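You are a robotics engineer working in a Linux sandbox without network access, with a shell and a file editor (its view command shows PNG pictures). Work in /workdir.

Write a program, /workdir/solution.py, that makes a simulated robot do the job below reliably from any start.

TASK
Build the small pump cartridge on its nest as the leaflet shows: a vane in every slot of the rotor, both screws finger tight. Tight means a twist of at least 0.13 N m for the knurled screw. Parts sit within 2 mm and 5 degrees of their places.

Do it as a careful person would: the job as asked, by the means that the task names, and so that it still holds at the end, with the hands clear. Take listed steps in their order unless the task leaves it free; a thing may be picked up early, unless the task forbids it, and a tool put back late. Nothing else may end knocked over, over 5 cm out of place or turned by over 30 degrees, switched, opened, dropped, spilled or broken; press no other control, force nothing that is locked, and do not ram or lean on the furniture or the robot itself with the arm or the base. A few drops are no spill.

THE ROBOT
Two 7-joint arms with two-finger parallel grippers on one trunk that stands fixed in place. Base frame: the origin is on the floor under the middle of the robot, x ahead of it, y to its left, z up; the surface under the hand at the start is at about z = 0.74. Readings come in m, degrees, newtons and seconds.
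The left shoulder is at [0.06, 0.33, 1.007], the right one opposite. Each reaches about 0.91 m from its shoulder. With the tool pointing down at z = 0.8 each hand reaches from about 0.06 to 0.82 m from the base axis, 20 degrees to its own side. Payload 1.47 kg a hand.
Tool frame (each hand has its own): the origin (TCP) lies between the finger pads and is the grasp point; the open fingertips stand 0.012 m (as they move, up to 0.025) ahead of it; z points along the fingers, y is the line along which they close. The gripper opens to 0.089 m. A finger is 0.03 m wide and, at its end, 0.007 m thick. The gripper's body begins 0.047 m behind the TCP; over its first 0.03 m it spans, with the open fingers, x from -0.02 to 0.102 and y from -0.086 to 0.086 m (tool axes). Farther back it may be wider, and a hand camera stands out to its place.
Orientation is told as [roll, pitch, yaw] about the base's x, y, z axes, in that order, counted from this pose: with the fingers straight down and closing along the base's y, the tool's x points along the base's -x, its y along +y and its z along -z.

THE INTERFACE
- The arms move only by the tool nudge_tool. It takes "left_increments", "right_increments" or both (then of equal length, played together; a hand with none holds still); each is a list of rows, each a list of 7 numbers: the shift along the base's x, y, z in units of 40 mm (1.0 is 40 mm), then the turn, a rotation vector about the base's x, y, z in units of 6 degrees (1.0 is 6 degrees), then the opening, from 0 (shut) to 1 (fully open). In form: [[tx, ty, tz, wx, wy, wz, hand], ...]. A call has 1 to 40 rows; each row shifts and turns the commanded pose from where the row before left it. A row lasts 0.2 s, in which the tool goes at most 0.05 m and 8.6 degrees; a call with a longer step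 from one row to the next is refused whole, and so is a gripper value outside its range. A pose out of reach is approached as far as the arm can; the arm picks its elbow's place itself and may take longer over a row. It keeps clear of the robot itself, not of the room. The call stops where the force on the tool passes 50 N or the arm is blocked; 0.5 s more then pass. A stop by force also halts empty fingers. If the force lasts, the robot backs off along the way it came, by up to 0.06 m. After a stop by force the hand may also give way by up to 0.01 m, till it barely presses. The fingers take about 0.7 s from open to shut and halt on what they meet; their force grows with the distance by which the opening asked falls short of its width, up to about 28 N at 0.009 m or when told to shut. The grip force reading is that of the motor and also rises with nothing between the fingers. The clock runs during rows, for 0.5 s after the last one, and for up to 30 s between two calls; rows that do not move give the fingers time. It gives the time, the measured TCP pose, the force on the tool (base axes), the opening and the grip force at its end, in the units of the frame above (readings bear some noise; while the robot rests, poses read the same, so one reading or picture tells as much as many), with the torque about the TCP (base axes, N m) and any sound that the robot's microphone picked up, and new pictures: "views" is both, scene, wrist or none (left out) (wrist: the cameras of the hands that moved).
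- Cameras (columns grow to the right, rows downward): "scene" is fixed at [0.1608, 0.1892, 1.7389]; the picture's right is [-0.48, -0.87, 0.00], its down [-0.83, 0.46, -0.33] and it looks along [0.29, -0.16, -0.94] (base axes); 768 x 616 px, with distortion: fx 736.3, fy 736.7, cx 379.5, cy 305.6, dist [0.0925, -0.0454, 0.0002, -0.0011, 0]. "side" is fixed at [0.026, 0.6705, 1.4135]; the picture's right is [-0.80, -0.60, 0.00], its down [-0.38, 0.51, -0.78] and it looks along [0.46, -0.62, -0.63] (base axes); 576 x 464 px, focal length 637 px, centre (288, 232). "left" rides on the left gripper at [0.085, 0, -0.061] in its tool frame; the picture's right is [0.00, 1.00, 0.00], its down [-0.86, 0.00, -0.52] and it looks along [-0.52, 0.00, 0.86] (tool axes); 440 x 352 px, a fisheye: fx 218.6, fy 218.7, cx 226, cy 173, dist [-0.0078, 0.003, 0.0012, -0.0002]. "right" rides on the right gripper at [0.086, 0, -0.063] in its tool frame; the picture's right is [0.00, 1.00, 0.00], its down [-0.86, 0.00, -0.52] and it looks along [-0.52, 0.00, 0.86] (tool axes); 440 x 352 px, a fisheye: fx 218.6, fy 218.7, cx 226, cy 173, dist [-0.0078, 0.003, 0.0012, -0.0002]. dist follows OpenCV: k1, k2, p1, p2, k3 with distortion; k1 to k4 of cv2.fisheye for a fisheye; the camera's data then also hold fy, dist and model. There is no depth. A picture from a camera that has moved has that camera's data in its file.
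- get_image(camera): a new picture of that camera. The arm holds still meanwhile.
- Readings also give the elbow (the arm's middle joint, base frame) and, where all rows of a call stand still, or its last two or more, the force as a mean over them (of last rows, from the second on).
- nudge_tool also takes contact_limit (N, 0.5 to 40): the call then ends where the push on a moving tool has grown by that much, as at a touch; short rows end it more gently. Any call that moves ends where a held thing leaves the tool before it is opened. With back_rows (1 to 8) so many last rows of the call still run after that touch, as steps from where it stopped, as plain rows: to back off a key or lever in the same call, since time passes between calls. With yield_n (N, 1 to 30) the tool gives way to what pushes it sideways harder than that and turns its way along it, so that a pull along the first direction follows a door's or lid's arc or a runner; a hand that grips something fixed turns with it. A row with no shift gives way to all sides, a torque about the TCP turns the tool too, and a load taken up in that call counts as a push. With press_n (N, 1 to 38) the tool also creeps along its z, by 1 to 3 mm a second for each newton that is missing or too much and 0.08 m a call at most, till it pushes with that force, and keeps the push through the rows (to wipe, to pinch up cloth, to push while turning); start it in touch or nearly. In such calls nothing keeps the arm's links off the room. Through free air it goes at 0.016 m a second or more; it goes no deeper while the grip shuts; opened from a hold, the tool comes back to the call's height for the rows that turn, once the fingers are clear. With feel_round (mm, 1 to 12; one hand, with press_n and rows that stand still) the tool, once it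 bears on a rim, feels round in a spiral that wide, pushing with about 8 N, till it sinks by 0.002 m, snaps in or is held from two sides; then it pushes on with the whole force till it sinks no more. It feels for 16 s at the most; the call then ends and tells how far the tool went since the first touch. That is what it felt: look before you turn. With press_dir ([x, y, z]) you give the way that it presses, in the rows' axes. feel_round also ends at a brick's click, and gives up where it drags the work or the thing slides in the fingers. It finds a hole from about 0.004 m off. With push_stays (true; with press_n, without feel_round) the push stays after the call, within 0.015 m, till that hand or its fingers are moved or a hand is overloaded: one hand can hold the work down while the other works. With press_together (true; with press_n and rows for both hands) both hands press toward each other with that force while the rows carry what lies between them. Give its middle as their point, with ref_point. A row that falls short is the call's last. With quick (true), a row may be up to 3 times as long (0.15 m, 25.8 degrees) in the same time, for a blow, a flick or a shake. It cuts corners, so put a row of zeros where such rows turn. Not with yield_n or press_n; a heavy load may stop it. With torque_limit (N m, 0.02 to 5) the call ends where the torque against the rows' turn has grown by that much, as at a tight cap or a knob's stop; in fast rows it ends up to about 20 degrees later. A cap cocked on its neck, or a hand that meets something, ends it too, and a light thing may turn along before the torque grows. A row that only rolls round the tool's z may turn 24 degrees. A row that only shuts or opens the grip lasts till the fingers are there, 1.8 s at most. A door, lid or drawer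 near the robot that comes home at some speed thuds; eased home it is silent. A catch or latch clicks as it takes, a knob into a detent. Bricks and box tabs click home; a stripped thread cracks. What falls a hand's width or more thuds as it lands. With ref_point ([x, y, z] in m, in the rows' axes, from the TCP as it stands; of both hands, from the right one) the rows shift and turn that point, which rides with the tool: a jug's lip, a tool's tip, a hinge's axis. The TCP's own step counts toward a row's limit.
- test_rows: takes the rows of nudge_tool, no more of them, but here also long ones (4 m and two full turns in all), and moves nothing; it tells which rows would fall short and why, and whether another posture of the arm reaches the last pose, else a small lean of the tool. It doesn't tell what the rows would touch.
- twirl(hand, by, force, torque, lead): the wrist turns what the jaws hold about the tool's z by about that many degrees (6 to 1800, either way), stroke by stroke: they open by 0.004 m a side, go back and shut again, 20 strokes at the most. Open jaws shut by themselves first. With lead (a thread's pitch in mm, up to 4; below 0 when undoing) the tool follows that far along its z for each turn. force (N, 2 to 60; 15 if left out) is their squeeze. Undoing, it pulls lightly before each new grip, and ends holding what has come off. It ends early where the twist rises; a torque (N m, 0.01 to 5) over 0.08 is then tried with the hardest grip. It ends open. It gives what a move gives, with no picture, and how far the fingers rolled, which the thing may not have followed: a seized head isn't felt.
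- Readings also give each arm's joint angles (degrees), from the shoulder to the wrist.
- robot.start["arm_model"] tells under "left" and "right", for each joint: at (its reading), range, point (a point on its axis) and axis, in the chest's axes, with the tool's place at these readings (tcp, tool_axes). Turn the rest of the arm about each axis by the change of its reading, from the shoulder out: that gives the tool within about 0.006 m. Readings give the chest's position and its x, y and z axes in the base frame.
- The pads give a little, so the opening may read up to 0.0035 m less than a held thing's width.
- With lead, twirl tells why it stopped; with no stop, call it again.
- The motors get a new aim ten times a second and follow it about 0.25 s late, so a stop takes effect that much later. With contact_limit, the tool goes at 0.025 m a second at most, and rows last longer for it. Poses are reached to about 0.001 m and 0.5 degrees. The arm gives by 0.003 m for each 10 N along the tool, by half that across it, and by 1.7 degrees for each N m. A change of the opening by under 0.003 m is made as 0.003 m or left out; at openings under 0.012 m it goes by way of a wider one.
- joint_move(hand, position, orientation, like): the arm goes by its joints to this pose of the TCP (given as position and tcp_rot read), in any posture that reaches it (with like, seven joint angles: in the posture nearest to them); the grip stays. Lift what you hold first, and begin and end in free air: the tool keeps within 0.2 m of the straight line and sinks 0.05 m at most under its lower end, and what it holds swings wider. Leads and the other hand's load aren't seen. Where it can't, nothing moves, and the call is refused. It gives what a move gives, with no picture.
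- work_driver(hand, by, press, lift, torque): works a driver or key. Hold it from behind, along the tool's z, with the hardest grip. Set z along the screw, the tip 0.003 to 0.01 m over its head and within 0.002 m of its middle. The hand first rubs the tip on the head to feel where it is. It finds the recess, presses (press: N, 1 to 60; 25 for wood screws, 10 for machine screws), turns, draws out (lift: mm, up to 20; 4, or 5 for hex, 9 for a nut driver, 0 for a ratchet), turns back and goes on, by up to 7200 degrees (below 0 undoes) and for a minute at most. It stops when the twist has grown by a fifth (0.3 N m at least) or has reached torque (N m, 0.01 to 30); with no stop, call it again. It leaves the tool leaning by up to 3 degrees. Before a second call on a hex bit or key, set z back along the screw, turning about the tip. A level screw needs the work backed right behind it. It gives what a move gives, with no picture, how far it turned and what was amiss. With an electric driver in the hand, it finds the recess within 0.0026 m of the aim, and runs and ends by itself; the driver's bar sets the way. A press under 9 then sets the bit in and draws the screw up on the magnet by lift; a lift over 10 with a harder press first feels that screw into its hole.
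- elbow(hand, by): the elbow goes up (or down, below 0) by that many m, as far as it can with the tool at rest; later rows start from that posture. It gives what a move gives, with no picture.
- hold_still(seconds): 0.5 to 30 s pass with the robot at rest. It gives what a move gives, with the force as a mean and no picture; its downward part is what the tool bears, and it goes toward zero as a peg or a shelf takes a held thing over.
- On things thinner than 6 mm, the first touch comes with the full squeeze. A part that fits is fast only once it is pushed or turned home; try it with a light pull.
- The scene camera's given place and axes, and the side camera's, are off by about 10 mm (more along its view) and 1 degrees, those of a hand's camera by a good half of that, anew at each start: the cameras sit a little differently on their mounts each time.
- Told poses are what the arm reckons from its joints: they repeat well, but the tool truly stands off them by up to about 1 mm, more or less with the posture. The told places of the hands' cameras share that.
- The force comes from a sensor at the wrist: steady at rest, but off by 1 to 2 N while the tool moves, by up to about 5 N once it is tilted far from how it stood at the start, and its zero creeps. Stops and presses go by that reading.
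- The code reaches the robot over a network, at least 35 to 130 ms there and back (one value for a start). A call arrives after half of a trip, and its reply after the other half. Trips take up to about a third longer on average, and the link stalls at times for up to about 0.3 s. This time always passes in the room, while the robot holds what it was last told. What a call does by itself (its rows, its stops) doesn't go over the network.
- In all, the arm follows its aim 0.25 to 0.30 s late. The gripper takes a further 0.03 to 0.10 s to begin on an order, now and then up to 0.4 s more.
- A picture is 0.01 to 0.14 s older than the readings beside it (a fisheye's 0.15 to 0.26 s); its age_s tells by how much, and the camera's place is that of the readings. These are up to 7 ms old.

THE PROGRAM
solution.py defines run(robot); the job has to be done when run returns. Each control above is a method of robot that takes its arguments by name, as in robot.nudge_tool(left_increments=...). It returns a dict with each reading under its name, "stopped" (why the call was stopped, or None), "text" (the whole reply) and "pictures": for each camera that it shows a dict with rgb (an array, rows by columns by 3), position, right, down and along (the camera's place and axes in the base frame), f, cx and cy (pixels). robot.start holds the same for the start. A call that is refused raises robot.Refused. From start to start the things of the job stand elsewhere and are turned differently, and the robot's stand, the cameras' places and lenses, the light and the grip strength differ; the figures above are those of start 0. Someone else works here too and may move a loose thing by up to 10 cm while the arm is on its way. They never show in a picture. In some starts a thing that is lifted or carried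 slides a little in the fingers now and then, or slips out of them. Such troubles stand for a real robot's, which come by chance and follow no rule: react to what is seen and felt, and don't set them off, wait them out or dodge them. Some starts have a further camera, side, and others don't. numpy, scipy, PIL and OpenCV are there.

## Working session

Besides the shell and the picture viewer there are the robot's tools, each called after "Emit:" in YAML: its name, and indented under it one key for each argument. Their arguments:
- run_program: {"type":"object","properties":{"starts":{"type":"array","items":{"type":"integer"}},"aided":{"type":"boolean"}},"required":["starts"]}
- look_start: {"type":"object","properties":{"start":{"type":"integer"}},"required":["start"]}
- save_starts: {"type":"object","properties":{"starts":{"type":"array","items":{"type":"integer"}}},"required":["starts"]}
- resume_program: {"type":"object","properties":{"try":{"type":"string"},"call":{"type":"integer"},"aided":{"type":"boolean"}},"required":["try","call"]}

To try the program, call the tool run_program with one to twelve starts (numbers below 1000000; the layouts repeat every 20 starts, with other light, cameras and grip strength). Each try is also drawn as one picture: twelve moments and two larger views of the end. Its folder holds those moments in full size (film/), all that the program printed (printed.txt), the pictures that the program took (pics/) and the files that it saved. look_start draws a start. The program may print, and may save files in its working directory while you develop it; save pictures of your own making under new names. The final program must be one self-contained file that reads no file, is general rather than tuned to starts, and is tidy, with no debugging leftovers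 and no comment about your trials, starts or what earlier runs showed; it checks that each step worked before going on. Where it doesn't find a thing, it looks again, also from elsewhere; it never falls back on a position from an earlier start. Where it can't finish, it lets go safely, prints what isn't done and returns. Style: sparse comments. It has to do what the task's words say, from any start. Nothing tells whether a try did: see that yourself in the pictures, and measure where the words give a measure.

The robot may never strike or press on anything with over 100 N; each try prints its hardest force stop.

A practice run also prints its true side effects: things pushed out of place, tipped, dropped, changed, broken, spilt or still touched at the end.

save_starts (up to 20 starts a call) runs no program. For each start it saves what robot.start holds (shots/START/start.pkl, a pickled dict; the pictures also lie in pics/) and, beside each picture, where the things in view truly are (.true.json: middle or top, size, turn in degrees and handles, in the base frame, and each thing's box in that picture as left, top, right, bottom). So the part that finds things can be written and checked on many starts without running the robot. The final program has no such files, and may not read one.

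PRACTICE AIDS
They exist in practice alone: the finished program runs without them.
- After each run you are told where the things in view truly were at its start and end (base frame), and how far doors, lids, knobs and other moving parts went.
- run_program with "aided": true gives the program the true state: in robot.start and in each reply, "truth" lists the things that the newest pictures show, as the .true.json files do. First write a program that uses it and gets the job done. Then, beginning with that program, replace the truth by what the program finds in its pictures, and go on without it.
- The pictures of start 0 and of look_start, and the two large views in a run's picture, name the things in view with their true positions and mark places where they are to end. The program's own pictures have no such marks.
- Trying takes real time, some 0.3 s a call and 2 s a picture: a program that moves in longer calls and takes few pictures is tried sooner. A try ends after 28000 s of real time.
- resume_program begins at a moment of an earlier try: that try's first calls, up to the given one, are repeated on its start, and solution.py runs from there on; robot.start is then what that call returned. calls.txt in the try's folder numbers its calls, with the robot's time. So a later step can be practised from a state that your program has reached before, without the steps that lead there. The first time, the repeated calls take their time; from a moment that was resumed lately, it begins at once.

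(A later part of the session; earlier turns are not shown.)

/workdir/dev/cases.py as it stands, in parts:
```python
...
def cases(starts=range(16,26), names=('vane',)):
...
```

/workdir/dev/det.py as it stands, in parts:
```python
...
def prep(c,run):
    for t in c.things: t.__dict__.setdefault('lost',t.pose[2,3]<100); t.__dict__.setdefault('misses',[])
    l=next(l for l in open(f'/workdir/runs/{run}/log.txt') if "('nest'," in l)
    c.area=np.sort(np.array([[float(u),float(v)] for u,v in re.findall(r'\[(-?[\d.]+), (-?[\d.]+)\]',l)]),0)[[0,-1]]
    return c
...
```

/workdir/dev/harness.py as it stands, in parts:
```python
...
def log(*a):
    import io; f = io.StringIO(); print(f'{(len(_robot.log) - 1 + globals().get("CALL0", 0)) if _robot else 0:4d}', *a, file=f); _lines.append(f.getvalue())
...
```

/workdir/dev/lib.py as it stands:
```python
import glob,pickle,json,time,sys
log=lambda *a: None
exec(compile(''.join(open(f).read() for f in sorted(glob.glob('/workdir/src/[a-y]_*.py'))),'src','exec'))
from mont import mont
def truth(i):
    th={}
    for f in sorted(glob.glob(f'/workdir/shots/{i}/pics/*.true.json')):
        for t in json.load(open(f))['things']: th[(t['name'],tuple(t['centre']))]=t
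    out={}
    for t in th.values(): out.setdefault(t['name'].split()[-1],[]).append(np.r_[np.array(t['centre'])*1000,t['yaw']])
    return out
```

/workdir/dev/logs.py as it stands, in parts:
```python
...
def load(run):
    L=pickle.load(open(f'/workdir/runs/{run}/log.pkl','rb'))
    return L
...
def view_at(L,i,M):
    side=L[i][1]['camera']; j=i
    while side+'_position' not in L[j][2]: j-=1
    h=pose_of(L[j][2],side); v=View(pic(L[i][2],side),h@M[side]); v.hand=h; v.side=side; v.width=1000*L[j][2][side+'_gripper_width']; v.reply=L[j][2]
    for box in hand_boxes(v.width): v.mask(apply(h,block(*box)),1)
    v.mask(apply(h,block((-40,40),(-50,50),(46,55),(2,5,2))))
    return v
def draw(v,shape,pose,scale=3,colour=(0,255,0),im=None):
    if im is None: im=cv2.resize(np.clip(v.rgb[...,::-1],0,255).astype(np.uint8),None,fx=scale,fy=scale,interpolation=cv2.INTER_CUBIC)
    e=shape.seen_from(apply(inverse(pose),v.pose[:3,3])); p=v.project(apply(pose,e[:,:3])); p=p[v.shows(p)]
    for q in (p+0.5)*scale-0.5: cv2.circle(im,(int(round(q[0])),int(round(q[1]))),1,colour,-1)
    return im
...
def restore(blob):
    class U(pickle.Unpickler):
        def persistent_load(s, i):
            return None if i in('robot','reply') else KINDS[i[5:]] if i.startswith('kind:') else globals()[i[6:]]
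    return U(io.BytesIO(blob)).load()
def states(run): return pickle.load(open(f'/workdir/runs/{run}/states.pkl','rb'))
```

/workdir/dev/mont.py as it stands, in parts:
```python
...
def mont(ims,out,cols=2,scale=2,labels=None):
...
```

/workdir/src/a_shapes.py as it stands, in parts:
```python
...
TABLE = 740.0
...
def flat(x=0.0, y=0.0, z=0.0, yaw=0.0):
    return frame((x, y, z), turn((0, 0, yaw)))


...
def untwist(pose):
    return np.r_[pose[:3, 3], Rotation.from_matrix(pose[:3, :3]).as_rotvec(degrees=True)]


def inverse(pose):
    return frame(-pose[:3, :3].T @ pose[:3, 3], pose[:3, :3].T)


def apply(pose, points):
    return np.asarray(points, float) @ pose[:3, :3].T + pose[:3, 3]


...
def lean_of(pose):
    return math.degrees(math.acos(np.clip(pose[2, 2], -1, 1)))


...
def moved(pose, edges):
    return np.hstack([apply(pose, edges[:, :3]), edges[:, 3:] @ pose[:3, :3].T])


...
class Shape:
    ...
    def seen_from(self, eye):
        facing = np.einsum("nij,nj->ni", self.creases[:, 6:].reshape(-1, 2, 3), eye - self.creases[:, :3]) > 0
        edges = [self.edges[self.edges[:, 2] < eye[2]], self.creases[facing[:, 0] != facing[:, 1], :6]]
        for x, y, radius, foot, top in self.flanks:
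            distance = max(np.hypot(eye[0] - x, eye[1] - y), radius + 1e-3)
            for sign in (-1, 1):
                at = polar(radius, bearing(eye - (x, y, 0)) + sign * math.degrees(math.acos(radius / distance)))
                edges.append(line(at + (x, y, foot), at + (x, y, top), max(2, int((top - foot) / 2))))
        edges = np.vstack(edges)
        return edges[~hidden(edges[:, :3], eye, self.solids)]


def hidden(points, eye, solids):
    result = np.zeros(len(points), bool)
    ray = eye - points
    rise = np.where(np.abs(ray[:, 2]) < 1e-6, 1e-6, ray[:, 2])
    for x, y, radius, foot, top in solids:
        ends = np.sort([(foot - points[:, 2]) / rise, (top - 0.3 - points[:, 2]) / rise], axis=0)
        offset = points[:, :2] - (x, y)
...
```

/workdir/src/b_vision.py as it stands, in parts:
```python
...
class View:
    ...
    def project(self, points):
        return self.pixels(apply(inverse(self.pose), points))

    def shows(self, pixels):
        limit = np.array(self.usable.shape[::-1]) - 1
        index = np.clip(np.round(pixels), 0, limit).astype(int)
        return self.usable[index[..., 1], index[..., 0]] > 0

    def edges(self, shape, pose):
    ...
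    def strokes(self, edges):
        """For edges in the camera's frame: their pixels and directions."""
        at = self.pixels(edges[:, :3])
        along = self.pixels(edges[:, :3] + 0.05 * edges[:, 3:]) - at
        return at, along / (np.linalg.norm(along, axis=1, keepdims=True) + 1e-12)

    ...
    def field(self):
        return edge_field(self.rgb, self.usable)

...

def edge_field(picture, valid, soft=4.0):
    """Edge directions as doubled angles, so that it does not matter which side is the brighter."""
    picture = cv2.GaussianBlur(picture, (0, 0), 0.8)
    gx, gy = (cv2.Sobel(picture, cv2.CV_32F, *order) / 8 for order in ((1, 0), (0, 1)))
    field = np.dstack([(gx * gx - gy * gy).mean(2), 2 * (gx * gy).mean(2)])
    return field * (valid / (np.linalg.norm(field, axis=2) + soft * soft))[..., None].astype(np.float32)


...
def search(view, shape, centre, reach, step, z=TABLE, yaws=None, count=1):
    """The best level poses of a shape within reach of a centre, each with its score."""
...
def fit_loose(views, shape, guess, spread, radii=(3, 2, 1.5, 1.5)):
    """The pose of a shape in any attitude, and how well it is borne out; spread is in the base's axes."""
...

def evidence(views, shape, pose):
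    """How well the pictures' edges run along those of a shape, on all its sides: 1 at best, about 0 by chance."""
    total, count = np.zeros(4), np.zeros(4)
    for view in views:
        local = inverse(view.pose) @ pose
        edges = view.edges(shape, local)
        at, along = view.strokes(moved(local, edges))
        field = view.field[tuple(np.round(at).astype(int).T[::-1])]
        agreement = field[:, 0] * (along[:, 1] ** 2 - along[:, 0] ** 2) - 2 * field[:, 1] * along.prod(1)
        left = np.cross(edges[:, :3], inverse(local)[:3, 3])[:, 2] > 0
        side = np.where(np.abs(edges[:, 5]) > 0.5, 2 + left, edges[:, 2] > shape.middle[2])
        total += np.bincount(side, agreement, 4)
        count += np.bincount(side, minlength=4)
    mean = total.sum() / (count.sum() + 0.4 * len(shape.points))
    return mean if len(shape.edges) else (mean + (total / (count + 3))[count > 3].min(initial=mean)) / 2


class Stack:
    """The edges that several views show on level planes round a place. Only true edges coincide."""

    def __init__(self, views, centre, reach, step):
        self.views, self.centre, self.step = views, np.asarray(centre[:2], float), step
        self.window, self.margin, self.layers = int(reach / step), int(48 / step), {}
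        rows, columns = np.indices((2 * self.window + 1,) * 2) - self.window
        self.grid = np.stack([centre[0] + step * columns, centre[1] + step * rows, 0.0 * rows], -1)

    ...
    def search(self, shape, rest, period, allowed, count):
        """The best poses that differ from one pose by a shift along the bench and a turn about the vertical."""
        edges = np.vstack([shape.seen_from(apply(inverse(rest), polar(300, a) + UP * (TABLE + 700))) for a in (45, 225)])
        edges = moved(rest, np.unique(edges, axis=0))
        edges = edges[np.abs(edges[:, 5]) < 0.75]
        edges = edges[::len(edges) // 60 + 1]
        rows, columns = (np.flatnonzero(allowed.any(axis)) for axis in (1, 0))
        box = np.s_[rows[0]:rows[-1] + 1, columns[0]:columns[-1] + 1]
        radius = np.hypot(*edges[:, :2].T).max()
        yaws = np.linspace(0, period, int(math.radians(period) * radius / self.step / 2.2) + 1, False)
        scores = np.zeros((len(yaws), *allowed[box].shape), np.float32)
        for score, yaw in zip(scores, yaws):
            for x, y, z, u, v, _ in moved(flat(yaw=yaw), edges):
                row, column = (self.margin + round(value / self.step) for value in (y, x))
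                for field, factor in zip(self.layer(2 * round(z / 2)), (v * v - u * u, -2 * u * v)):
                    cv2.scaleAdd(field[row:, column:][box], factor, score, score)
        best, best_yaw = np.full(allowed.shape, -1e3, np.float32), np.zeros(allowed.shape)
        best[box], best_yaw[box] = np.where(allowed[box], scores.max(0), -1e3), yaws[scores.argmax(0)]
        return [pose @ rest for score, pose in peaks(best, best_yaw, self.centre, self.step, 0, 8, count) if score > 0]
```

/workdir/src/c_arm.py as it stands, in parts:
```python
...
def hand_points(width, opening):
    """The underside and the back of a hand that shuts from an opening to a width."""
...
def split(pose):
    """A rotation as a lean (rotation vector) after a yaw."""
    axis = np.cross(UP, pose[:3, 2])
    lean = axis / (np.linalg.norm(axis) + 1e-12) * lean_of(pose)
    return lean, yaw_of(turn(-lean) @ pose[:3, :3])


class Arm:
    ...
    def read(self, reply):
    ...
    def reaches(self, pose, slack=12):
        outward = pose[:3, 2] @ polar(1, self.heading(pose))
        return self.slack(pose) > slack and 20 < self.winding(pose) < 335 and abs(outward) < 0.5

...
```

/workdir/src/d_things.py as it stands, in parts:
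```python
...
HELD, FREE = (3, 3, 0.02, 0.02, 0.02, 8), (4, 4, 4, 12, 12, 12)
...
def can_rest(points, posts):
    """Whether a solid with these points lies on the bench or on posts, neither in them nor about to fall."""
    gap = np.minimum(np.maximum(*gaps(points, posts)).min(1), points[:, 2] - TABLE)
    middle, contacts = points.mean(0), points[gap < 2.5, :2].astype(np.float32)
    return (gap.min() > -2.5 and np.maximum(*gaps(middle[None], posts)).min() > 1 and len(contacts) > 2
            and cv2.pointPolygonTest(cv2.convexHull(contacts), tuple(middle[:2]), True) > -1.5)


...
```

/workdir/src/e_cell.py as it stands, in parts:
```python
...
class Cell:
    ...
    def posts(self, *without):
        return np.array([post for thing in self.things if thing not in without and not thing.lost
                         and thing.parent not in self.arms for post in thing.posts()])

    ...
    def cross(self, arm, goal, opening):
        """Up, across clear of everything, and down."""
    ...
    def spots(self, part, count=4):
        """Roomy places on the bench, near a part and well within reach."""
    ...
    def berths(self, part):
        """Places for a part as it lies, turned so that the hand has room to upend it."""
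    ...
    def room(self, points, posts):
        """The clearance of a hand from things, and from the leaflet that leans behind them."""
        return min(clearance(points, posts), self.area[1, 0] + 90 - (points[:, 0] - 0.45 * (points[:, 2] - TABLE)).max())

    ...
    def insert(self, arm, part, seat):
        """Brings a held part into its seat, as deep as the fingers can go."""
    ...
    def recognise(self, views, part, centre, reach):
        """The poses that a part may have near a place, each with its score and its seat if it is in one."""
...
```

```bash
cd /workdir; grep "pin tray" runs/018_start7/log.txt | cut -c1-200; for n in "screw" "dowel" "vane " "vane tray" "pin tray"; do echo $n; cat runs/018_start*/log.txt | grep -B1 "measure $n" | grep "measure $n" | grep -v "measure vane tray 0.xx" | awk -v n="$n" '{ if (n ~ /tray/) print $5; else if ($4!="tray") print $4}' | sort -n | awk '{a[NR]=$1} END {for(i=1;i<=12;i++) printf "%s ", a[i]; print "... med", a[int(NR/2)], NR}'; done
cd dev; cat > /tmp/q.py <<'P'
import sys; sys.path.insert(0,'/workdir/dev')
from logs import *
ims=[]
for run,call in (('018_start18',270),('018_start2',426),('018_start7',505)):
    S=states(run); c=restore(S[call]); L=load(run); M={a.side:a.mount for a in c.arms}
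    part=[v for v in c.things if v.parent is None and v not in c.large][0]; posts=c.posts(part)
    for j in (call-6,call-2):
        v=view_at(L,j,M); im=draw(v,part.kind.outline,part.pose,3); q=(v.project(apply(part.pose,part.kind.outline.middle))+.5)*3
        ims.append(cv2.getRectSubPix(im,(480,480),tuple(map(float,q))))
    print(run,part.name,lean_of(part.pose),'berths',len(c.berths(part)),'spots',len(c.spots(part,12)[1]))
    for gen in (upending_grasps,lifting_grasps):
        G=list(gen(part)); R=[]
        for g in G:
            pick=g.part@g.hand
            R.append((c.room(apply(pick,hand_points(g.width,g.opening)),posts),any(a.reaches(pick) for a in c.arms),g.cost,g.width,lean_of(pick)))
        print(gen.__name__,len(G),np.array(sorted(R,reverse=True)[:4]))
mont(ims,'/workdir/v/a.png',2,1)
P
python3 /tmp/q.py
```

```text
   3 pin tray ends 131.26877 41.034466
   3 [('nest', 0.73, [552.0, -15.0], 90), ('plate', 0.72, [607.0, 84.0], 57), ('ring', 0.73, [450.0, 260.0], 40), ('rotor', 0.7, [408.0, -72.0], 24), ('cover', 0.65, [608.0, 334.0], 119), ('vane tray'
  62 locate pin tray [0.91] [0.93] [0.8  5.33 2.55]
  64 measure pin tray 0.85 [ 0.51  0.35 -0.32] 
  87 measure pin tray 0.92 [0.11 0.19 0.18] 
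 253 locate pin tray [0.51] [0.22] [ 32.57 -17.24  29.55]
 293 locate pin tray [0.88] [0.99] [-0.81 -0.08 -0.01]
 311 locate pin tray [0.34] [0.7] [-10.66   1.45   0.18]
 435 measure pin tray 0.69 [ 2.37 -1.44 -0.18] 
 479 measure pin tray 0.7 [-0.01 -0.15 -0.11] 
 493 measure pin tray 0.66 [0.62 0.12 0.08] 
 505 locate pin tray [0.96] [0.96] [ 8.28 -0.2   0.01]
 507 measure pin tray 0.97 [ 0.04 -0.23 -0.05] 
screw
0.15 0.19 0.46 0.48 0.48 0.5 0.52 0.52 0.52 0.52 0.54 0.56 ... med 0.54 23
dowel
0.43 0.48 0.5 0.5 0.5 0.55 0.55 0.57 0.57 0.59 0.59 0.61 ... med 0.7 48
vane
0.45 0.5 0.5 0.55 0.55 0.55 0.55 0.55 0.55 0.59 0.59 0.64 ... med 0.82 125
vane tray
0.64 0.76 0.81 0.82 0.82 0.92 0.92 0.94 0.94 0.95 0.95 0.96 ... med 0.98 125
pin tray
0.66 0.69 0.7 0.83 0.85 0.85 0.85 0.86 0.86 0.86 0.86 0.86 ... med 0.95 48
018_start18 vane 89.99994771881941 berths 8 spots 12
upending_grasps 2 [[ -2.07   0.     0.    11.    63.  ]
 [-38.99   1.     0.    11.    63.  ]]
lifting_grasps 280 [[-4.22  1.   14.67 11.    4.  ]
 [-4.22  1.   14.67 11.    4.  ]
 [-4.22  1.   26.42 11.    4.  ]
 [-4.22  1.   26.42 11.    4.  ]]
018_start2 screw 83.20080651077167 berths 8 spots 12
upending_grasps 1 [[-8.2  0.   0.  18.5 56.2]]
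lifting_grasps 456 [[-0.14  1.   29.35 18.5  12.  ]
 [-0.14  1.   29.35 18.5  12.  ]
 [-0.41  1.   21.51 18.5   4.  ]
 [-0.41  1.   21.51 18.5   4.  ]]
018_start7 screw 83.20037431522147 berths 8 spots 11
upending_grasps 1 [[-7.28  1.    0.   18.5  56.2 ]]
lifting_grasps 456 [[-2.78  1.   31.98 18.5  25.  ]
 [-2.78  1.   26.36 18.5  25.  ]
 [-2.78  1.   24.49 18.5  25.  ]
 [-3.32  1.   29.82 18.5  12.  ]]
```

View /workdir/v/a.png

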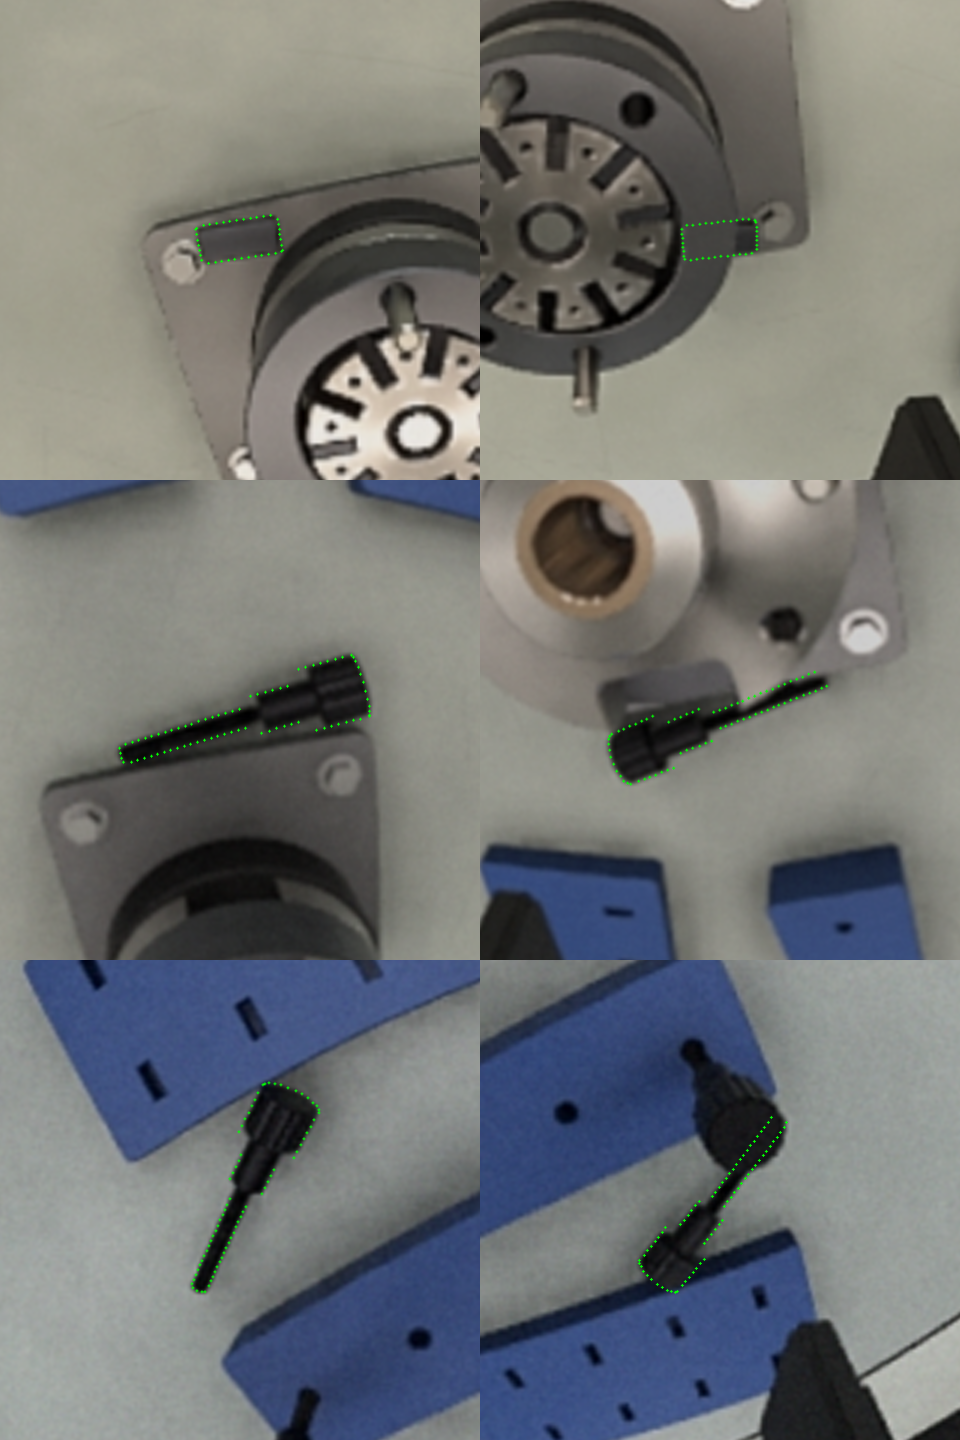

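```bash
cd /workdir; f(){ awk -v a=$2 -v b=$3 '$1>=a && $1<=b' runs/018_start$1/log.txt | grep -v "swing\|locate\|  push\|measure r\|root\|# adv" | cut -c1-200; }; echo == 3; f 3 322 470; echo == 12; f 12 64 330 | head -90
```

```text
== 3
 322    STOP stopped in row 13 (right hand): the held thing left the tool; the commanded pose is now the measured one
 322 TROUBLE the vane slipped out of the fingers
 323 # hunt vane t 606.1
 331 look_for [543.53  73.08] [(0.68, [425.0, 1.0, 3.0], 85, False), (0.67, [425.0, 1.0, 3.0], 85, False), (0.66, [425.0, 1.0, 2.0], 90, False)]
 331 found [([0.424, 0.0, 0.742], 103.0, 90)]
 331 plan vane ('right', 22.6, 'w', 24, 'lean', 0, 0, 'room', 5.2, 6.0, 'wind', 300, 180, None, [457.0, 67.0])
 333 spot 0.53 -2.0 [-0.21 -2.15 -0.  ]
 336 grip 0.0 [-1.   1.3  2. ] [ 0.16 -0.32  1.01  0.2   0.1  -0.2 ]
 337 TROUBLE the vane is not in the fingers
 337 # hunt vane t 635.9
 347 look_for [424.71  -1.09] [(0.41, [429.0, -28.0, 25.0], 0, False), (0.39, [429.0, -28.0, 24.0], 3, False), (0.33, [355.0, 107.0, 5.0], 79, False)]
 357 look_for [428.51 -28.44] [(0.75, [437.0, 3.0, 2.0], 90, False), (0.67, [437.0, 3.0, 2.0], 88, False), (0.67, [437.0, 3.0, 2.0], 91, False)]
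 367 look_for [383.24 106.86] [(0.28, [353.0, 114.0, 5.0], 89, False), (0.28, [353.0, 114.0, 5.0], 89, False), (0.27, [353.0, 100.0, 5.0], 90, False)]
 379 look_for [ 383.24 -117.68] [(0.32, [353.0, -85.0, 12.0], 0, False), (0.29, [353.0, -98.0, 12.0], 0, False), (0.28, [353.0, -120.0, 5.0], 90, False)]
 379 found [([0.437, 0.004, 0.742], 102.0, 90)]
 379 plan vane ('left', 32.6, 'w', 24, 'lean', 0, 0, 'room', 3.2, 6.0, 'wind', 142, 180, None, [449.0, 302.0])
 384 spot 0.49 -0.0 [ 0.39 -0.21 -0.  ]
 387 grip 0.0 [-0.7  0.3  4.3] [-0.68  0.16  1.44 -0.2   0.3  -0.14]
 388 TROUBLE the vane is not in the fingers
 388 # hunt vane t 740.0
 396 look_for [437.1    3.18] [(0.66, [432.0, 2.0, 2.0], 90, False), (0.62, [432.0, 2.0, 2.0], 87, False), (0.6, [432.0, 2.0, 2.0], 85, False)]
 396 found [([0.432, 0.002, 0.742], 102.0, 90)]
 396 plan vane ('left', 40.0, 'w', 24, 'lean', 0, 0, 'room', 1.8, 6.0, 'wind', 142, 78, None, [440.0, 83.0])
 398 spot 0.6 -0.2 [-0.21 -0.78 -0.  ]
 401 grip 23.7 [-0.2  0.3  2.9] [-0.99  0.63  0.14  0.   -0.    0.04]
 407 over [-0.33  3.42 -0.16 -0.1 ] [-0.1 -0.2  0.3]
 409 down 0 [-0.66  1.34 -0.17 -0.2 ] [-0.1  0.1  0.4]
 409 seated [-0.66  1.34 -0.17 -0.2 ] [-0.1  0.1  0.4]
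 411 truth []
 411 # hunt vane t 788.1
 419 look_for [448.24  74.95] [(0.84, [448.0, 75.0, 2.0], 90, False), (0.75, [448.0, 75.0, 2.0], 88, False), (0.75, [448.0, 75.0, 2.0], 90, False)]
 419 found [([0.448, 0.075, 0.742], 46.0, 90)]
 419 plan vane ('right', 27.0, 'w', 11, 'lean', 63, 27, 'room', 1.8, 11.6, 'wind', 272, 327, None, [448.0, 291.0])
 424 spot 0.64 -0.6 [-0.75 -0.15  0.  ]
 427 grip 11.3 [-0.8  0.2  1.6] [ 0.71  0.62 -0.43  0.11  0.1  -0.05]
 434 over [-0.   -0.57  2.89 -0.11] [-0.6  1.6 -0.8]
 436 down 0 [-0.   -0.47  2.89 -0.11] [-0.4  1.6 -0.6]
 437 seated [-0.   -0.06 -0.33 -0.11] [-0.7  1.7  1.6]
 439 truth [('vane', [0.449, 0.291, 0.752], 0.0, 0)]
 439 # hunt vane t 843.7
 450 look_for [448.24 290.51] [(0.71, [449.0, 291.0, 12.0], 0, False), (0.65, [449.0, 291.0, 12.0], 1, False), (0.25, [356.0, 204.0, 6.0], 83, False)]
 450 found [([0.449, 0.291, 0.752], 0.0, 0)]
 450 plan vane ('left', 12.6, 'w', 4, 'lean', 0, 0, 'room', 20.0, 3.9, 'wind', 192, 222, 'rotor', [570.0, 106.0])
 452 spot 0.65 -2.4 [ 0.01 -0.26 -0.  ]
 455 grip 3.7 [-0.2 -0.1  0.5] [ 0.19 -0.2   0.23 -0.2   0.4   0.1 ]
 463 over [ 0.19 -0.55 25.77 -0.32] [ 0.1 -0.4  0.2]
 465 down 0 [-0.16 -0.34 13.57 -0.32] [ 0.1 -0.2  0.3]
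 466 seated [-1.23  0.17 14.59 -0.32] [0.6 0.4 0.3]
 469 truth [('vane', [0.571, 0.107, 0.792], 17.0, 0)]
 469 plan vane ('left', 18.6, 'w', 4, 'lean', 0, 0, 'room', 7.3, 2.3, 'wind', 54, 44, 'rotor', [530.0, 93.0])
== 12
  64    STOP stopped in row 10 (right hand): the held thing left the tool; the commanded pose is now the measured one
  64 TROUBLE the dowel slipped out of the fingers
  65 # hunt dowel t 143.0
  73 look_for [438.6  -35.24] [(0.37, [328.0, -144.0, 16.0], 90, False), (0.36, [513.0, -126.0, 3.0], 90, False), (0.35, [549.0, 39.0, 27.0], 90, False)]
  83 look_for [ 334.25 -143.77] [(0.23, [340.0, -139.0, 14.0], 89, False), (0.22, [332.0, -143.0, 16.0], 90, False), (0.22, [340.0, -139.0, 16.0], 90, False)]
  95 look_for [ 512.57 -126.32] [(0.31, [508.0, -127.0, 5.0], 91, False), (0.29, [520.0, -127.0, 5.0], 89, False), (0.29, [519.0, -127.0, 5.0], 90, False)]
 105 look_for [548.97  38.79] [(0.22, [550.0, 39.0, 27.0], 90, False), (0.2, [541.0, 34.0, 27.0], 93, False), (0.19, [537.0, 44.0, 26.0], 96, False)]
 115 look_for [ 374.25 -103.12] [(0.37, [255.0, -224.0, 3.0], 90, False), (0.37, [255.0, -189.0, 3.0], 90, False), (0.34, [255.0, -178.0, 3.0], 90, False)]
 125 look_for [ 334.25 -224.45] [(0.24, [341.0, -254.0, 16.0], 90, False), (0.23, [337.0, -244.0, 16.0], 90, False), (0.23, [311.0, -193.0, 14.0], 90, False)]
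 137 look_for [ 334.25 -189.21] [(0.21, [323.0, -216.0, 15.0], 66, False), (0.2, [320.0, -211.0, 3.0], 90, False), (0.2, [324.0, -220.0, 3.0], 90, False)]
 149 look_for [334.25  20.36] [(0.01, [364.0, 10.0, 2.0], 90, False), (0.01, [309.0, 44.0, 1.0], 91, False), (0.01, [364.0, -7.0, 3.0], 90, False)]
 157 look_for [374.25  77.63] [(0.4, [255.0, 185.0, 3.0], 90, False), (0.38, [255.0, -46.0, 3.0], 90, False), (0.36, [255.0, 195.0, 3.0], 90, False)]
 167 look_for [334.25 185.21] [(0.0, [365.0, 155.0, 26.0], 1, False), (0.0, [365.0, 155.0, 26.0], 0, False), (0.0, [364.0, 175.0, 3.0], 90, False)]
 179 look_for [334.25 -46.43] [(0.01, [364.0, -51.0, 3.0], 90, False), (0.01, [364.0, -51.0, 2.0], 92, False), (0.01, [364.0, -71.0, 2.0], 89, False)]
 189 look_for [334.25 -28.43] [(0.01, [363.0, -48.0, 3.0], 90, False), (0.01, [363.0, -48.0, 2.0], 92, False), (0.01, [363.0, -56.0, 2.0], 91, False)]
 197 look_for [ 552.05 -103.12] [(0.35, [514.0, -127.0, 24.0], 91, False), (0.3, [546.0, -217.0, 3.0], 92, False), (0.29, [498.0, 12.0, 11.0], 90, False)]
 207 look_for [ 514.24 -127.25] [(0.29, [542.0, -157.0, 3.0], 90, False), (0.29, [517.0, -127.0, 3.0], 90, False), (0.28, [542.0, -157.0, 2.0], 90, False)]
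 217 look_for [ 546.13 -217.15] [(0.23, [545.0, -190.0, 3.0], 90, False), (0.23, [545.0, -198.0, 3.0], 90, False), (0.22, [547.0, -232.0, 3.0], 90, False)]
 225 look_for [552.05  77.63] [(0.29, [498.0, -11.0, 11.0], 90, False), (0.28, [445.0, 74.0, 5.0], 91, False), (0.27, [445.0, 73.0, 3.0], 90, False)]
 233 look_for [ 374.25 -283.87] [(0.41, [255.0, -405.0, 3.0], 90, False), (0.37, [255.0, -394.0, 3.0], 90, False), (0.35, [255.0, -337.0, 3.0], 90, False)]
 245 look_for [ 334.25 -373.87] [(0.01, [352.0, -342.0, 26.0], 0, False), (0.01, [352.0, -342.0, 27.0], 2, False), (0.0, [364.0, -348.0, 3.0], 90, False)]
 255 look_for [ 334.25 -337.07] [(0.18, [364.0, -303.0, 3.0], 86, False), (0.17, [365.0, -305.0, 12.0], 65, False), (0.15, [365.0, -304.0, 3.0], 90, False)]
 267 look_for [ 421.19 -196.95] [(0.42, [421.0, -194.0, 3.0], 90, False), (0.4, [421.0, -194.0, 4.0], 88, False), (0.22, [416.0, -223.0, 13.0], 90, False)]
 267 found [([0.421, -0.195, 0.743], -118.0, 90)]
 267 plan dowel ('right', 32.9, 'w', 6, 'lean', 0, 0, 'room', 4.3, 5.5, 'wind', 48, 89, None, [421.0, 172.0])
 269 spot 0.0 0.5 [ 0.17 -0.78  0.  ]
 272 grip 5.9 [ 0.1 -0.1  0.1] [ 0.53  0.64 -0.53 -0.1   0.1   0.18]
 281 over [-0.2 -2.6 -0.4 -0.3] [ 0.1  0.  -0.3]
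 283 down 0 [-0.2 -2.5 -0.4 -0.3] [ 0.2  0.1 -0.1]
 284 seated [-0.12  0.2  -0.35 -0.3 ] [-0.5 -1.1  3.4]
 286 truth []
 286 # hunt dowel t 598.2
 294 look_for [399.25 186.89] [(0.54, [400.0, 188.0, 3.0], 90, False), (0.44, [401.0, 188.0, 4.0], 90, False), (0.27, [465.0, 72.0, 7.0], 88, False)]
 304 look_for [400.43 187.66] [(0.5, [399.0, 187.0, 4.0], 90, False), (0.48, [400.0, 187.0, 3.0], 90, False), (0.18, [399.0, 194.0, 5.0], 89, False)]
 304 found [([0.4, 0.187, 0.743], -123.0, 90)]
 304 plan dowel ('right', 10.6, 'w', 6, 'lean', 63, 27, 'room', 4.9, 20.0, 'wind', 88, 76, 'plate', [415.0, 0.0])
 306 spot 0.47 -1.6 [ 0.6  -0.59 -0.  ]
 309 grip 5.9 [-0.5  0.   2.6] [ 1.76  0.23 -0.59  0.1  -0.2  -0.05]
 312 measure plate 0.77 [ 0.36  0.42 -0.08] [ 0.63  0.36 -0.84]
 316 gauge 0.07452627486964047
 318 over [ 0.43 -0.03 11.2   0.2 ] [0.3 0.  0.6]
 320 down 0 [0.21 0.05 2.96 0.2 ] [-0.1  0.5  0.8]
 321 seated [ 0.43 -0.13 -0.06  0.2 ] [ 0.3 -0.1  3.4]
 324 measure dowel 0.75 [ 0.09  0.62 -0.  ] [  1.55  36.15 -30.84]
 324 measure plate 0.74 [-0.22 -0.39  0.14] [ 0.41 -0.03 -0.7 ]
 324 truth [('dowel', [0.415, 0.001, 0.797], -105.0, 180)]
 324 plan dowel ('right', 5.0, 'w', 6, 'lean', 0, 0, 'room', 14.5, 11.8, 'wind', 105, 128, 'plate', [485.0, -0.0])
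 326 measure pin tray 0.95 [ 0.24  0.64 -0.29] 
 326 measure dowel 0.73 [-0.17  0.01  0.  ] 
 329 grip 5.9 [0.2 0.2 2.1] [-0.02  0.26  0.47 -0.1  -0.1  -0.35]
```

```bash
cd /workdir/dev; cat > /tmp/q.py <<'P'
import sys; sys.path.insert(0,'/workdir/dev')
from logs import *
ims=[]
run='018_start12'; S=states(run); L=load(run)
for call,js in ((267,(109,111,113,115,259,261,263,265,267,269)),(304,(288,290,292,294,306))):
    c=restore(S[call]); M={a.side:a.mount for a in c.arms}
    part=[v for v in c.things if v.parent is None and v not in c.large][0]
    for j in js:
        if L[j][0]!='get_image': continue
        v=view_at(L,j,M); im=cv2.resize(np.clip(v.rgb[...,::-1],0,255).astype(np.uint8),None,fx=3,fy=3,interpolation=cv2.INTER_CUBIC); q=(v.project(apply(part.pose,part.kind.outline.middle))+.5)*3
        ims.append(cv2.getRectSubPix(im,(280,280),tuple(map(float,q))))
mont(ims,'/workdir/v/a.png',5,1)
P
python3 /tmp/q.py
```

```text
(no output)
```

View /workdir/v/a.png

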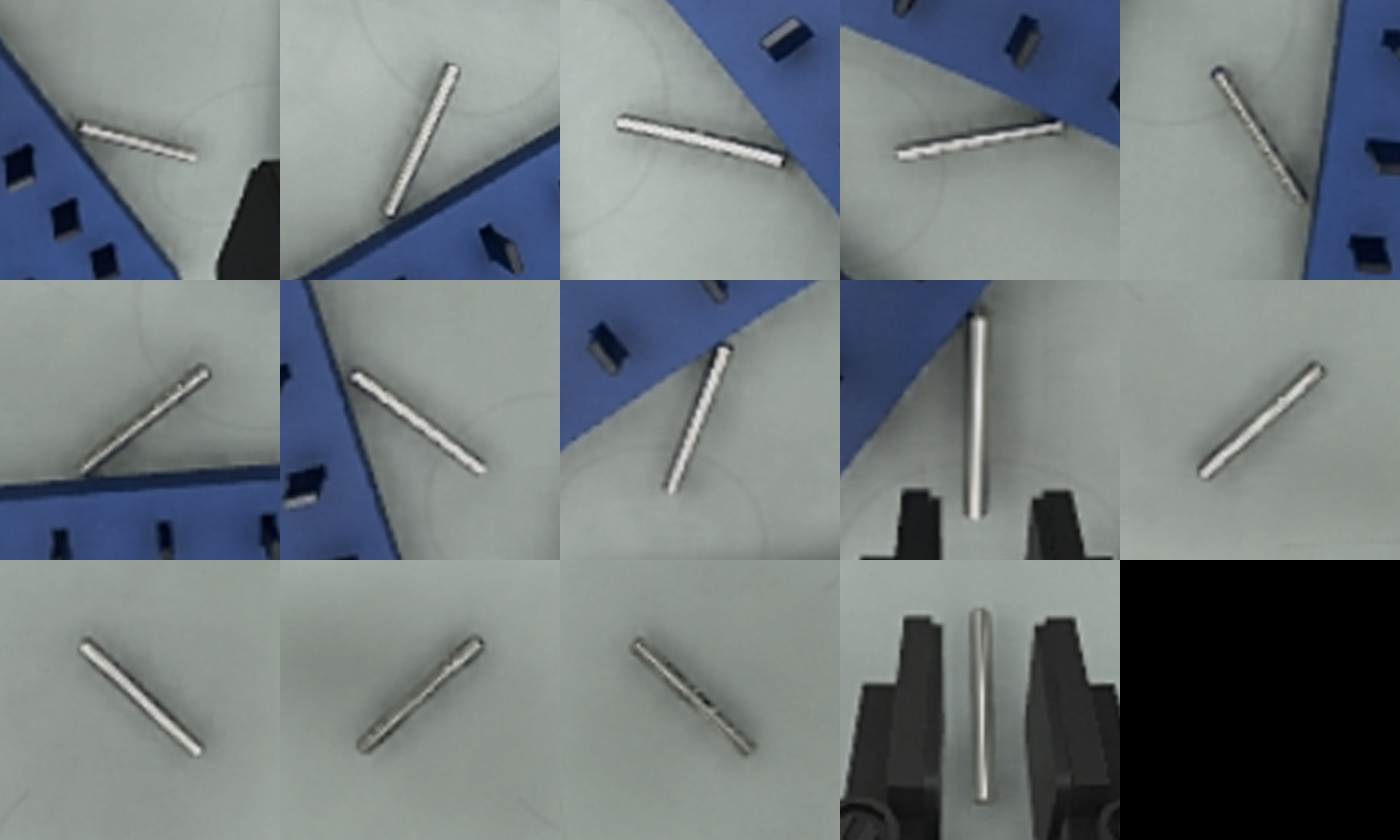

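```bash
cd /workdir/dev; cat > dow.py <<'P'
from det import *
def data():
    for e in cases([16,20],['dowel']):
        c=prep(restore(states(e['run'])[e['call']]),e['run']); part=c.things[e['index']]; part.lost=True
        if c.cover not in c.fitted and c.cover.parent is not None: c.cover.lost=True
        yield f"{e['start']}:{e['call']}",c,part,[view_at(e['L'],j,e['M']) for j in e['views']],flat(*e['at']),125,[1000*np.array(t['centre']) for t in e['loose']]
    run='018_start12'; S=states(run); L=load(run)
    for call,st,T in [(k,65,(421,-195,743)) for k in (73,95,115,157,197,233,267)]+[(k,286,(400,187,743)) for k in (294,304)]:
        c=restore(S[st]); c2=restore(S[267]); M={a.side:a.mount for a in c.arms}; part=[p for p in c.dowels if p.lost][0]
        l=next(l for l in open(f'../runs/{run}/log.txt') if l.split()[:2]==[str(call),'look_for']); at=np.array(re.search(r'\[(.*?)\]',l)[1].split(),float)
        js=[j for j in range(call,0,-1) if L[j][0]=='get_image'][:4 if call in (73,115,157,197,233,294) else 5]
        yield f'12:{call}',c,part,[view_at(L,j,M) for j in js],flat(*at,TABLE),125 if len(js)==4 else 30,[np.array(T,float)]
if __name__=='__main__':
    for name,c,part,views,at,reach,T in list(data())[int(sys.argv[1])::2]:
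        found=c.recognise(views,part,at,reach); res=[(s,min(np.linalg.norm(apply(p,part.kind.outline.middle)-t) for t in T),lean_of(p),apply(p,part.kind.outline.middle)) for s,p,_ in found]
        f=lambda r: None if r is None else f'{r[0]:.2f} d {r[1]:.1f} lean {r[2]:.0f} {r[3].round()}'
        print(name,f(next((r for r in res if r[1]<5),None)),'| FP',f(next((r for r in res if r[1]>20),None)),flush=True)
P
(python3 dow.py 0 > /tmp/o1 & python3 dow.py 1 > /tmp/o2; wait); sort /tmp/o1 /tmp/o2
cd ..; python3 - <<'P'
s=open('src/b_vision.py').read()
s=s.replace('''def edge_field(picture, valid, soft=4.0):''','''def edge_field(picture, valid, spread=0.0, soft=4.0):''')
s=s.replace('''    return field * (valid /''','''    if spread:
        field = cv2.GaussianBlur(field, (0, 0), spread)
    return field * (valid /''')
s=s.replace("return edge_field(self.rgb, self.usable)","return edge_field(self.rgb, self.usable, 0.8)")
open('src/b_vision.py','w').write(s)
P
cd dev; (python3 dow.py 0 > /tmp/o1 & python3 dow.py 1 > /tmp/o2; wait); sort /tmp/o1 /tmp/o2
```

```text
12:115 None | FP 0.38 d 168.6 lean 90 [ 255. -224.  743.]
12:157 None | FP 0.41 d 414.9 lean 90 [255. 185. 743.]
12:197 None | FP 0.34 d 127.5 lean 90 [ 546. -218.  743.]
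12:233 0.33 d 4.6 lean 75 [ 421. -197.  747.] | FP 0.41 d 267.5 lean 90 [ 255. -405.  743.]
12:267 0.44 d 0.8 lean 90 [ 421. -194.  743.] | FP 0.18 d 22.7 lean 63 [ 410. -211.  755.]
12:294 0.53 d 0.8 lean 90 [400. 188. 743.] | FP 0.28 d 131.9 lean 87 [465.  72. 747.]
12:304 0.50 d 1.4 lean 90 [399. 187. 744.] | FP 0.10 d 32.7 lean 0 [419. 174. 766.]
12:73 None | FP 0.40 d 99.5 lean 90 [ 340. -138.  743.]
12:95 None | FP 0.30 d 119.4 lean 90 [ 519. -127.  745.]
16:104 0.50 d 0.9 lean 90 [595. -63. 743.] | FP 0.30 d 115.3 lean 90 [ 538. -162.  753.]
16:88 0.47 d 1.8 lean 93 [602. -47. 744.] | FP 0.35 d 59.3 lean 90 [648. -84. 743.]
20:67 0.50 d 3.3 lean 74 [488. -21. 748.] | FP 0.30 d 139.7 lean 83 [359. -81. 751.]
20:83 0.46 d 4.7 lean 103 [487. -17. 751.] | FP 0.33 d 75.2 lean 90 [381. -41. 752.]
12:115 None | FP 0.31 d 271.9 lean 90 [255.  20. 743.]
12:157 None | FP 0.36 d 414.9 lean 90 [255. 185. 743.]
12:197 None | FP 0.30 d 127.5 lean 90 [ 546. -218.  743.]
12:233 0.38 d 4.6 lean 75 [ 421. -197.  747.] | FP 0.38 d 267.5 lean 90 [ 255. -405.  743.]
12:267 0.50 d 0.8 lean 90 [ 421. -194.  743.] | FP 0.17 d 22.7 lean 63 [ 410. -211.  755.]
12:294 0.57 d 0.8 lean 90 [400. 188. 743.] | FP 0.26 d 168.6 lean 90 [510. 314. 755.]
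12:304 0.52 d 0.3 lean 90 [400. 187. 743.] | FP 0.11 d 23.0 lean 0 [402. 188. 766.]
12:73 None | FP 0.37 d 99.5 lean 90 [ 340. -138.  743.]
12:95 None | FP 0.29 d 111.6 lean 91 [ 509. -127.  745.]
16:104 0.55 d 0.6 lean 90 [603. -46. 743.] | FP 0.29 d 58.0 lean 90 [650. -84. 743.]
16:88 0.45 d 1.8 lean 93 [602. -47. 744.] | FP 0.34 d 59.3 lean 90 [648. -84. 743.]
20:67 0.54 d 3.3 lean 74 [488. -21. 748.] | FP 0.27 d 132.1 lean 90 [364. -73. 753.]
20:83 0.49 d 4.7 lean 103 [487. -17. 751.] | FP 0.30 d 108.9 lean 90 [364. -72. 743.]
```

```bash
cd /workdir; python3 - <<'P'
s=open('src/a_shapes.py').read()
s=s.replace('''        return edges[~hidden(edges[:, :3], eye, self.solids)]
''','''        return edges[~hidden(edges[:, :3], eye, self.solids)]

    def beyond(self, edges):
        """Where the long sides of a slender part would run on past its ends; no edge should be there."""
        half = self.middle[2]
        sides = edges[(np.abs(edges[:, 5]) > 0.5) & (self.radius < half)]
        sides = np.vstack([moved(flat(z=z), sides) for z in (-2 * half - 2, 2 * half + 2)])
        return sides[np.abs(sides[:, 2] - half) < half + 20]
''')
open('src/a_shapes.py','w').write(s)
s=open('src/b_vision.py').read()
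a=s.index('def evidence('); b=s.index('class Stack')
s=s[:a]+'''def evidence(views, shape, pose):
    """How well the pictures' edges run along those of a shape, on all its sides: 1 at best, about 0 by chance."""
    total, count = np.zeros(6), np.zeros(6)
    for view in views:
        local = inverse(view.pose) @ pose
        own = view.edges(shape, local)
        edges = np.vstack([own, shape.beyond(own)])
        at, along = view.strokes(moved(local, edges))
        field = view.field[view.index(at)]
        agreement = field[:, 0] * (along[:, 1] ** 2 - along[:, 0] ** 2) - 2 * field[:, 1] * along.prod(1)
        left = np.cross(edges[:, :3], inverse(local)[:3, 3])[:, 2] > 0
        side = np.where(np.abs(edges[:, 5]) > 0.5, 2 + left, edges[:, 2] > shape.middle[2])
        side[len(own):] += 2
        total += np.bincount(side, agreement, 6)
        count += np.bincount(side, minlength=6)
    mean, sides = total[:4].sum() / (count[:4].sum() + 0.4 * len(shape.points)), total / (count + 3)
    if len(shape.edges):
        return mean
    return (mean + sides[:4][count[:4] > 3].min(initial=mean)) / 2 - 0.6 * max(sides[4:].min(), 0)


'''+s[b:]
s=s.replace('''    def shows(self, pixels):
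        limit = np.array(self.usable.shape[::-1]) - 1
        index = np.clip(np.round(pixels), 0, limit).astype(int)
        return self.usable[index[..., 1], index[..., 0]] > 0
''','''    def index(self, pixels):
        index = np.clip(np.round(pixels), 0, np.array(self.usable.shape[::-1]) - 1).astype(int)
        return index[..., 1], index[..., 0]

    def shows(self, pixels):
        return self.usable[self.index(pixels)] > 0
''')
s=s.replace('''        edges = moved(rest, np.unique(edges, axis=0))
        edges = edges[np.abs(edges[:, 5]) < 0.75]
''','''        edges = np.unique(edges, axis=0)
        edges = np.vstack([np.c_[moved(rest, part), np.full(len(part), weight)]
                           for part, weight in ((edges, 1), (shape.beyond(edges), -0.7))])
        edges = edges[(np.abs(edges[:, 5]) < 0.75) & (edges[:, 2] > TABLE - 1)]
''')
s=s.replace("edges = edges[::len(edges) // 60 + 1]","edges = edges[::len(edges) // 80 + 1]")
s=s.replace('''            for x, y, z, u, v, _ in moved(flat(yaw=yaw), edges):''','''            for (x, y, z, u, v, _), weight in zip(moved(flat(yaw=yaw), edges[:, :6]), edges[:, 6]):''')
s=s.replace("cv2.scaleAdd(field[row:, column:][box], factor, score, score)","cv2.scaleAdd(field[row:, column:][box], weight * factor, score, score)")
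s=s.replace("int(48 / step)","int(60 / step)")
open('src/b_vision.py','w').write(s)
P
cd dev; (python3 dow.py 0 > /tmp/o1 & python3 dow.py 1 > /tmp/o2; wait); sort /tmp/o1 /tmp/o2
```

```text
12:115 0.47 d 0.3 lean 90 [ 421. -195.  743.] | FP 0.24 d 86.6 lean 75 [ 342. -163.  760.]
12:157 None | FP 0.22 d 199.2 lean 90 [406.  -0. 783.]
12:197 None | FP 0.36 d 113.2 lean 90 [ 512. -127.  743.]
12:233 0.18 d 4.7 lean 82 [ 417. -194.  745.] | FP 0.26 d 93.1 lean 90 [ 401. -285.  754.]
12:267 0.33 d 2.4 lean 90 [ 420. -193.  743.] | FP 0.16 d 41.5 lean 66 [ 390. -170.  756.]
12:294 0.57 d 0.8 lean 90 [400. 188. 743.] | FP 0.23 d 167.6 lean 96 [510. 313. 754.]
12:304 0.53 d 0.3 lean 90 [400. 187. 743.] | FP 0.11 d 23.0 lean 0 [402. 188. 766.]
12:73 None | FP 0.35 d 114.3 lean 90 [ 512. -126.  743.]
12:95 None | FP 0.30 d 111.7 lean 91 [ 510. -127.  745.]
16:104 0.48 d 1.0 lean 90 [595. -63. 743.] | FP 0.33 d 93.1 lean 90 [504. -56. 756.]
16:88 0.46 d 1.0 lean 90 [602. -47. 743.] | FP 0.32 d 57.3 lean 90 [645. -85. 743.]
20:67 0.54 d 3.3 lean 74 [488. -21. 748.] | FP 0.24 d 139.2 lean 90 [360. -81. 753.]
20:83 0.59 d 2.2 lean 107 [487. -20. 750.] | FP 0.24 d 39.8 lean 90 [454.  40. 751.]
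```

```bash
cd /workdir; sed -i 's/for z in (-2 \* half - 2, 2 \* half + 2)/for z in (-2 * half - 4, 2 * half + 4)/; s/< half + 20\]/< half + 22]/' src/a_shapes.py; cd dev; (python3 dow.py 0 > /tmp/o1 & python3 dow.py 1 > /tmp/o2; wait); sort /tmp/o1 /tmp/o2 | grep -v None; cat > /tmp/q.py <<'P'
import sys; sys.path.insert(0,'/workdir/dev')
from dow import *
for name,c,part,views,at,reach,T in data():
    if name not in ('12:267','12:233'): continue
    found=c.recognise(views,part,at,reach); shape=part.kind.outline
    print(name,[(round(s,2),apply(p,shape.middle).round(1).tolist(),round(lean_of(p))) for s,p,_ in found[:5]])
    pose=restore(states('018_start12')[267]); pose=[p for p in pose.dowels if p.parent is None][0].pose
    for dz in (-3,-2,-1,0,1,2,3):
        p=pose@flat(z=dz); q,sc=fit_loose(views,shape,p,HELD); print(dz,round(evidence(views,shape,p),2),round(sc,2),round(evidence(views,shape,q),2),untwist(inverse(pose)@q)[:3], can_rest(apply(q,part.kind.hull),c.posts()))
P
python3 /tmp/q.py
```

```text
12:115 0.49 d 0.3 lean 90 [ 421. -195.  743.] | FP 0.24 d 86.7 lean 76 [ 342. -163.  760.]
12:233 0.18 d 4.7 lean 82 [ 417. -194.  745.] | FP 0.25 d 93.1 lean 90 [ 401. -285.  754.]
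12:267 0.49 d 0.8 lean 90 [ 421. -194.  743.] | FP 0.16 d 41.5 lean 66 [ 390. -170.  756.]
12:294 0.57 d 0.8 lean 90 [400. 188. 743.] | FP 0.23 d 166.9 lean 96 [510. 312. 754.]
12:304 0.53 d 0.3 lean 90 [400. 187. 743.] | FP 0.11 d 23.0 lean 0 [402. 188. 766.]
16:104 0.49 d 1.0 lean 90 [595. -63. 743.] | FP 0.33 d 93.1 lean 90 [504. -56. 756.]
16:88 0.46 d 1.0 lean 90 [602. -47. 743.] | FP 0.32 d 57.7 lean 90 [646. -85. 743.]
20:67 0.54 d 3.3 lean 74 [488. -21. 748.] | FP 0.23 d 98.1 lean 90 [576. -57. 767.]
20:83 0.58 d 1.9 lean 73 [487. -21. 750.] | FP 0.25 d 39.4 lean 90 [454.  40. 751.]
12:233 [(0.25, [401.3, -285.2, 754.3], 90), (0.25, [401.1, -285.1, 755.8], 90), (0.24, [504.1, -289.5, 763.2], 91), (0.23, [491.4, -159.8, 765.6], 90), (0.2, [502.7, -289.3, 765.6], 90)]
-3 0.21 0.58 0.36 [-0.6  -0.   -0.96] True
-2 0.22 0.58 0.37 [-0.6  -0.   -0.87] True
-1 0.21 0.53 0.33 [-0.65 -0.   -0.84] True
0 0.2 0.59 0.37 [-0.59 -0.   -0.73] True
1 0.12 0.59 0.38 [-0.56 -0.   -0.58] True
2 0.06 0.58 0.36 [-0.56 -0.   -0.53] True
3 0.04 0.19 0.05 [-0.37 -0.    3.47] False
12:267 [(0.49, [421.2, -194.2, 743.0], 90), (0.4, [421.4, -193.6, 743.6], 87), (0.16, [416.6, -191.7, 744.8], 82), (0.16, [390.1, -170.3, 755.6], 66), (0.13, [400.1, -184.7, 755.8], 90)]
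-3 0.18 0.49 0.36 [ 0.05  0.   -0.56] True
-2 0.28 0.48 0.36 [-0.01  0.   -0.45] True
-1 0.33 0.49 0.36 [-0.01  0.   -0.47] True
0 0.32 0.47 0.34 [ 0.    0.   -0.41] True
1 0.22 0.46 0.33 [ 0.04  0.   -0.37] True
2 0.18 0.46 0.32 [ 0.18  0.   -0.2 ] True
3 0.15 0.28 0.13 [0.71 0.   4.13] True
```

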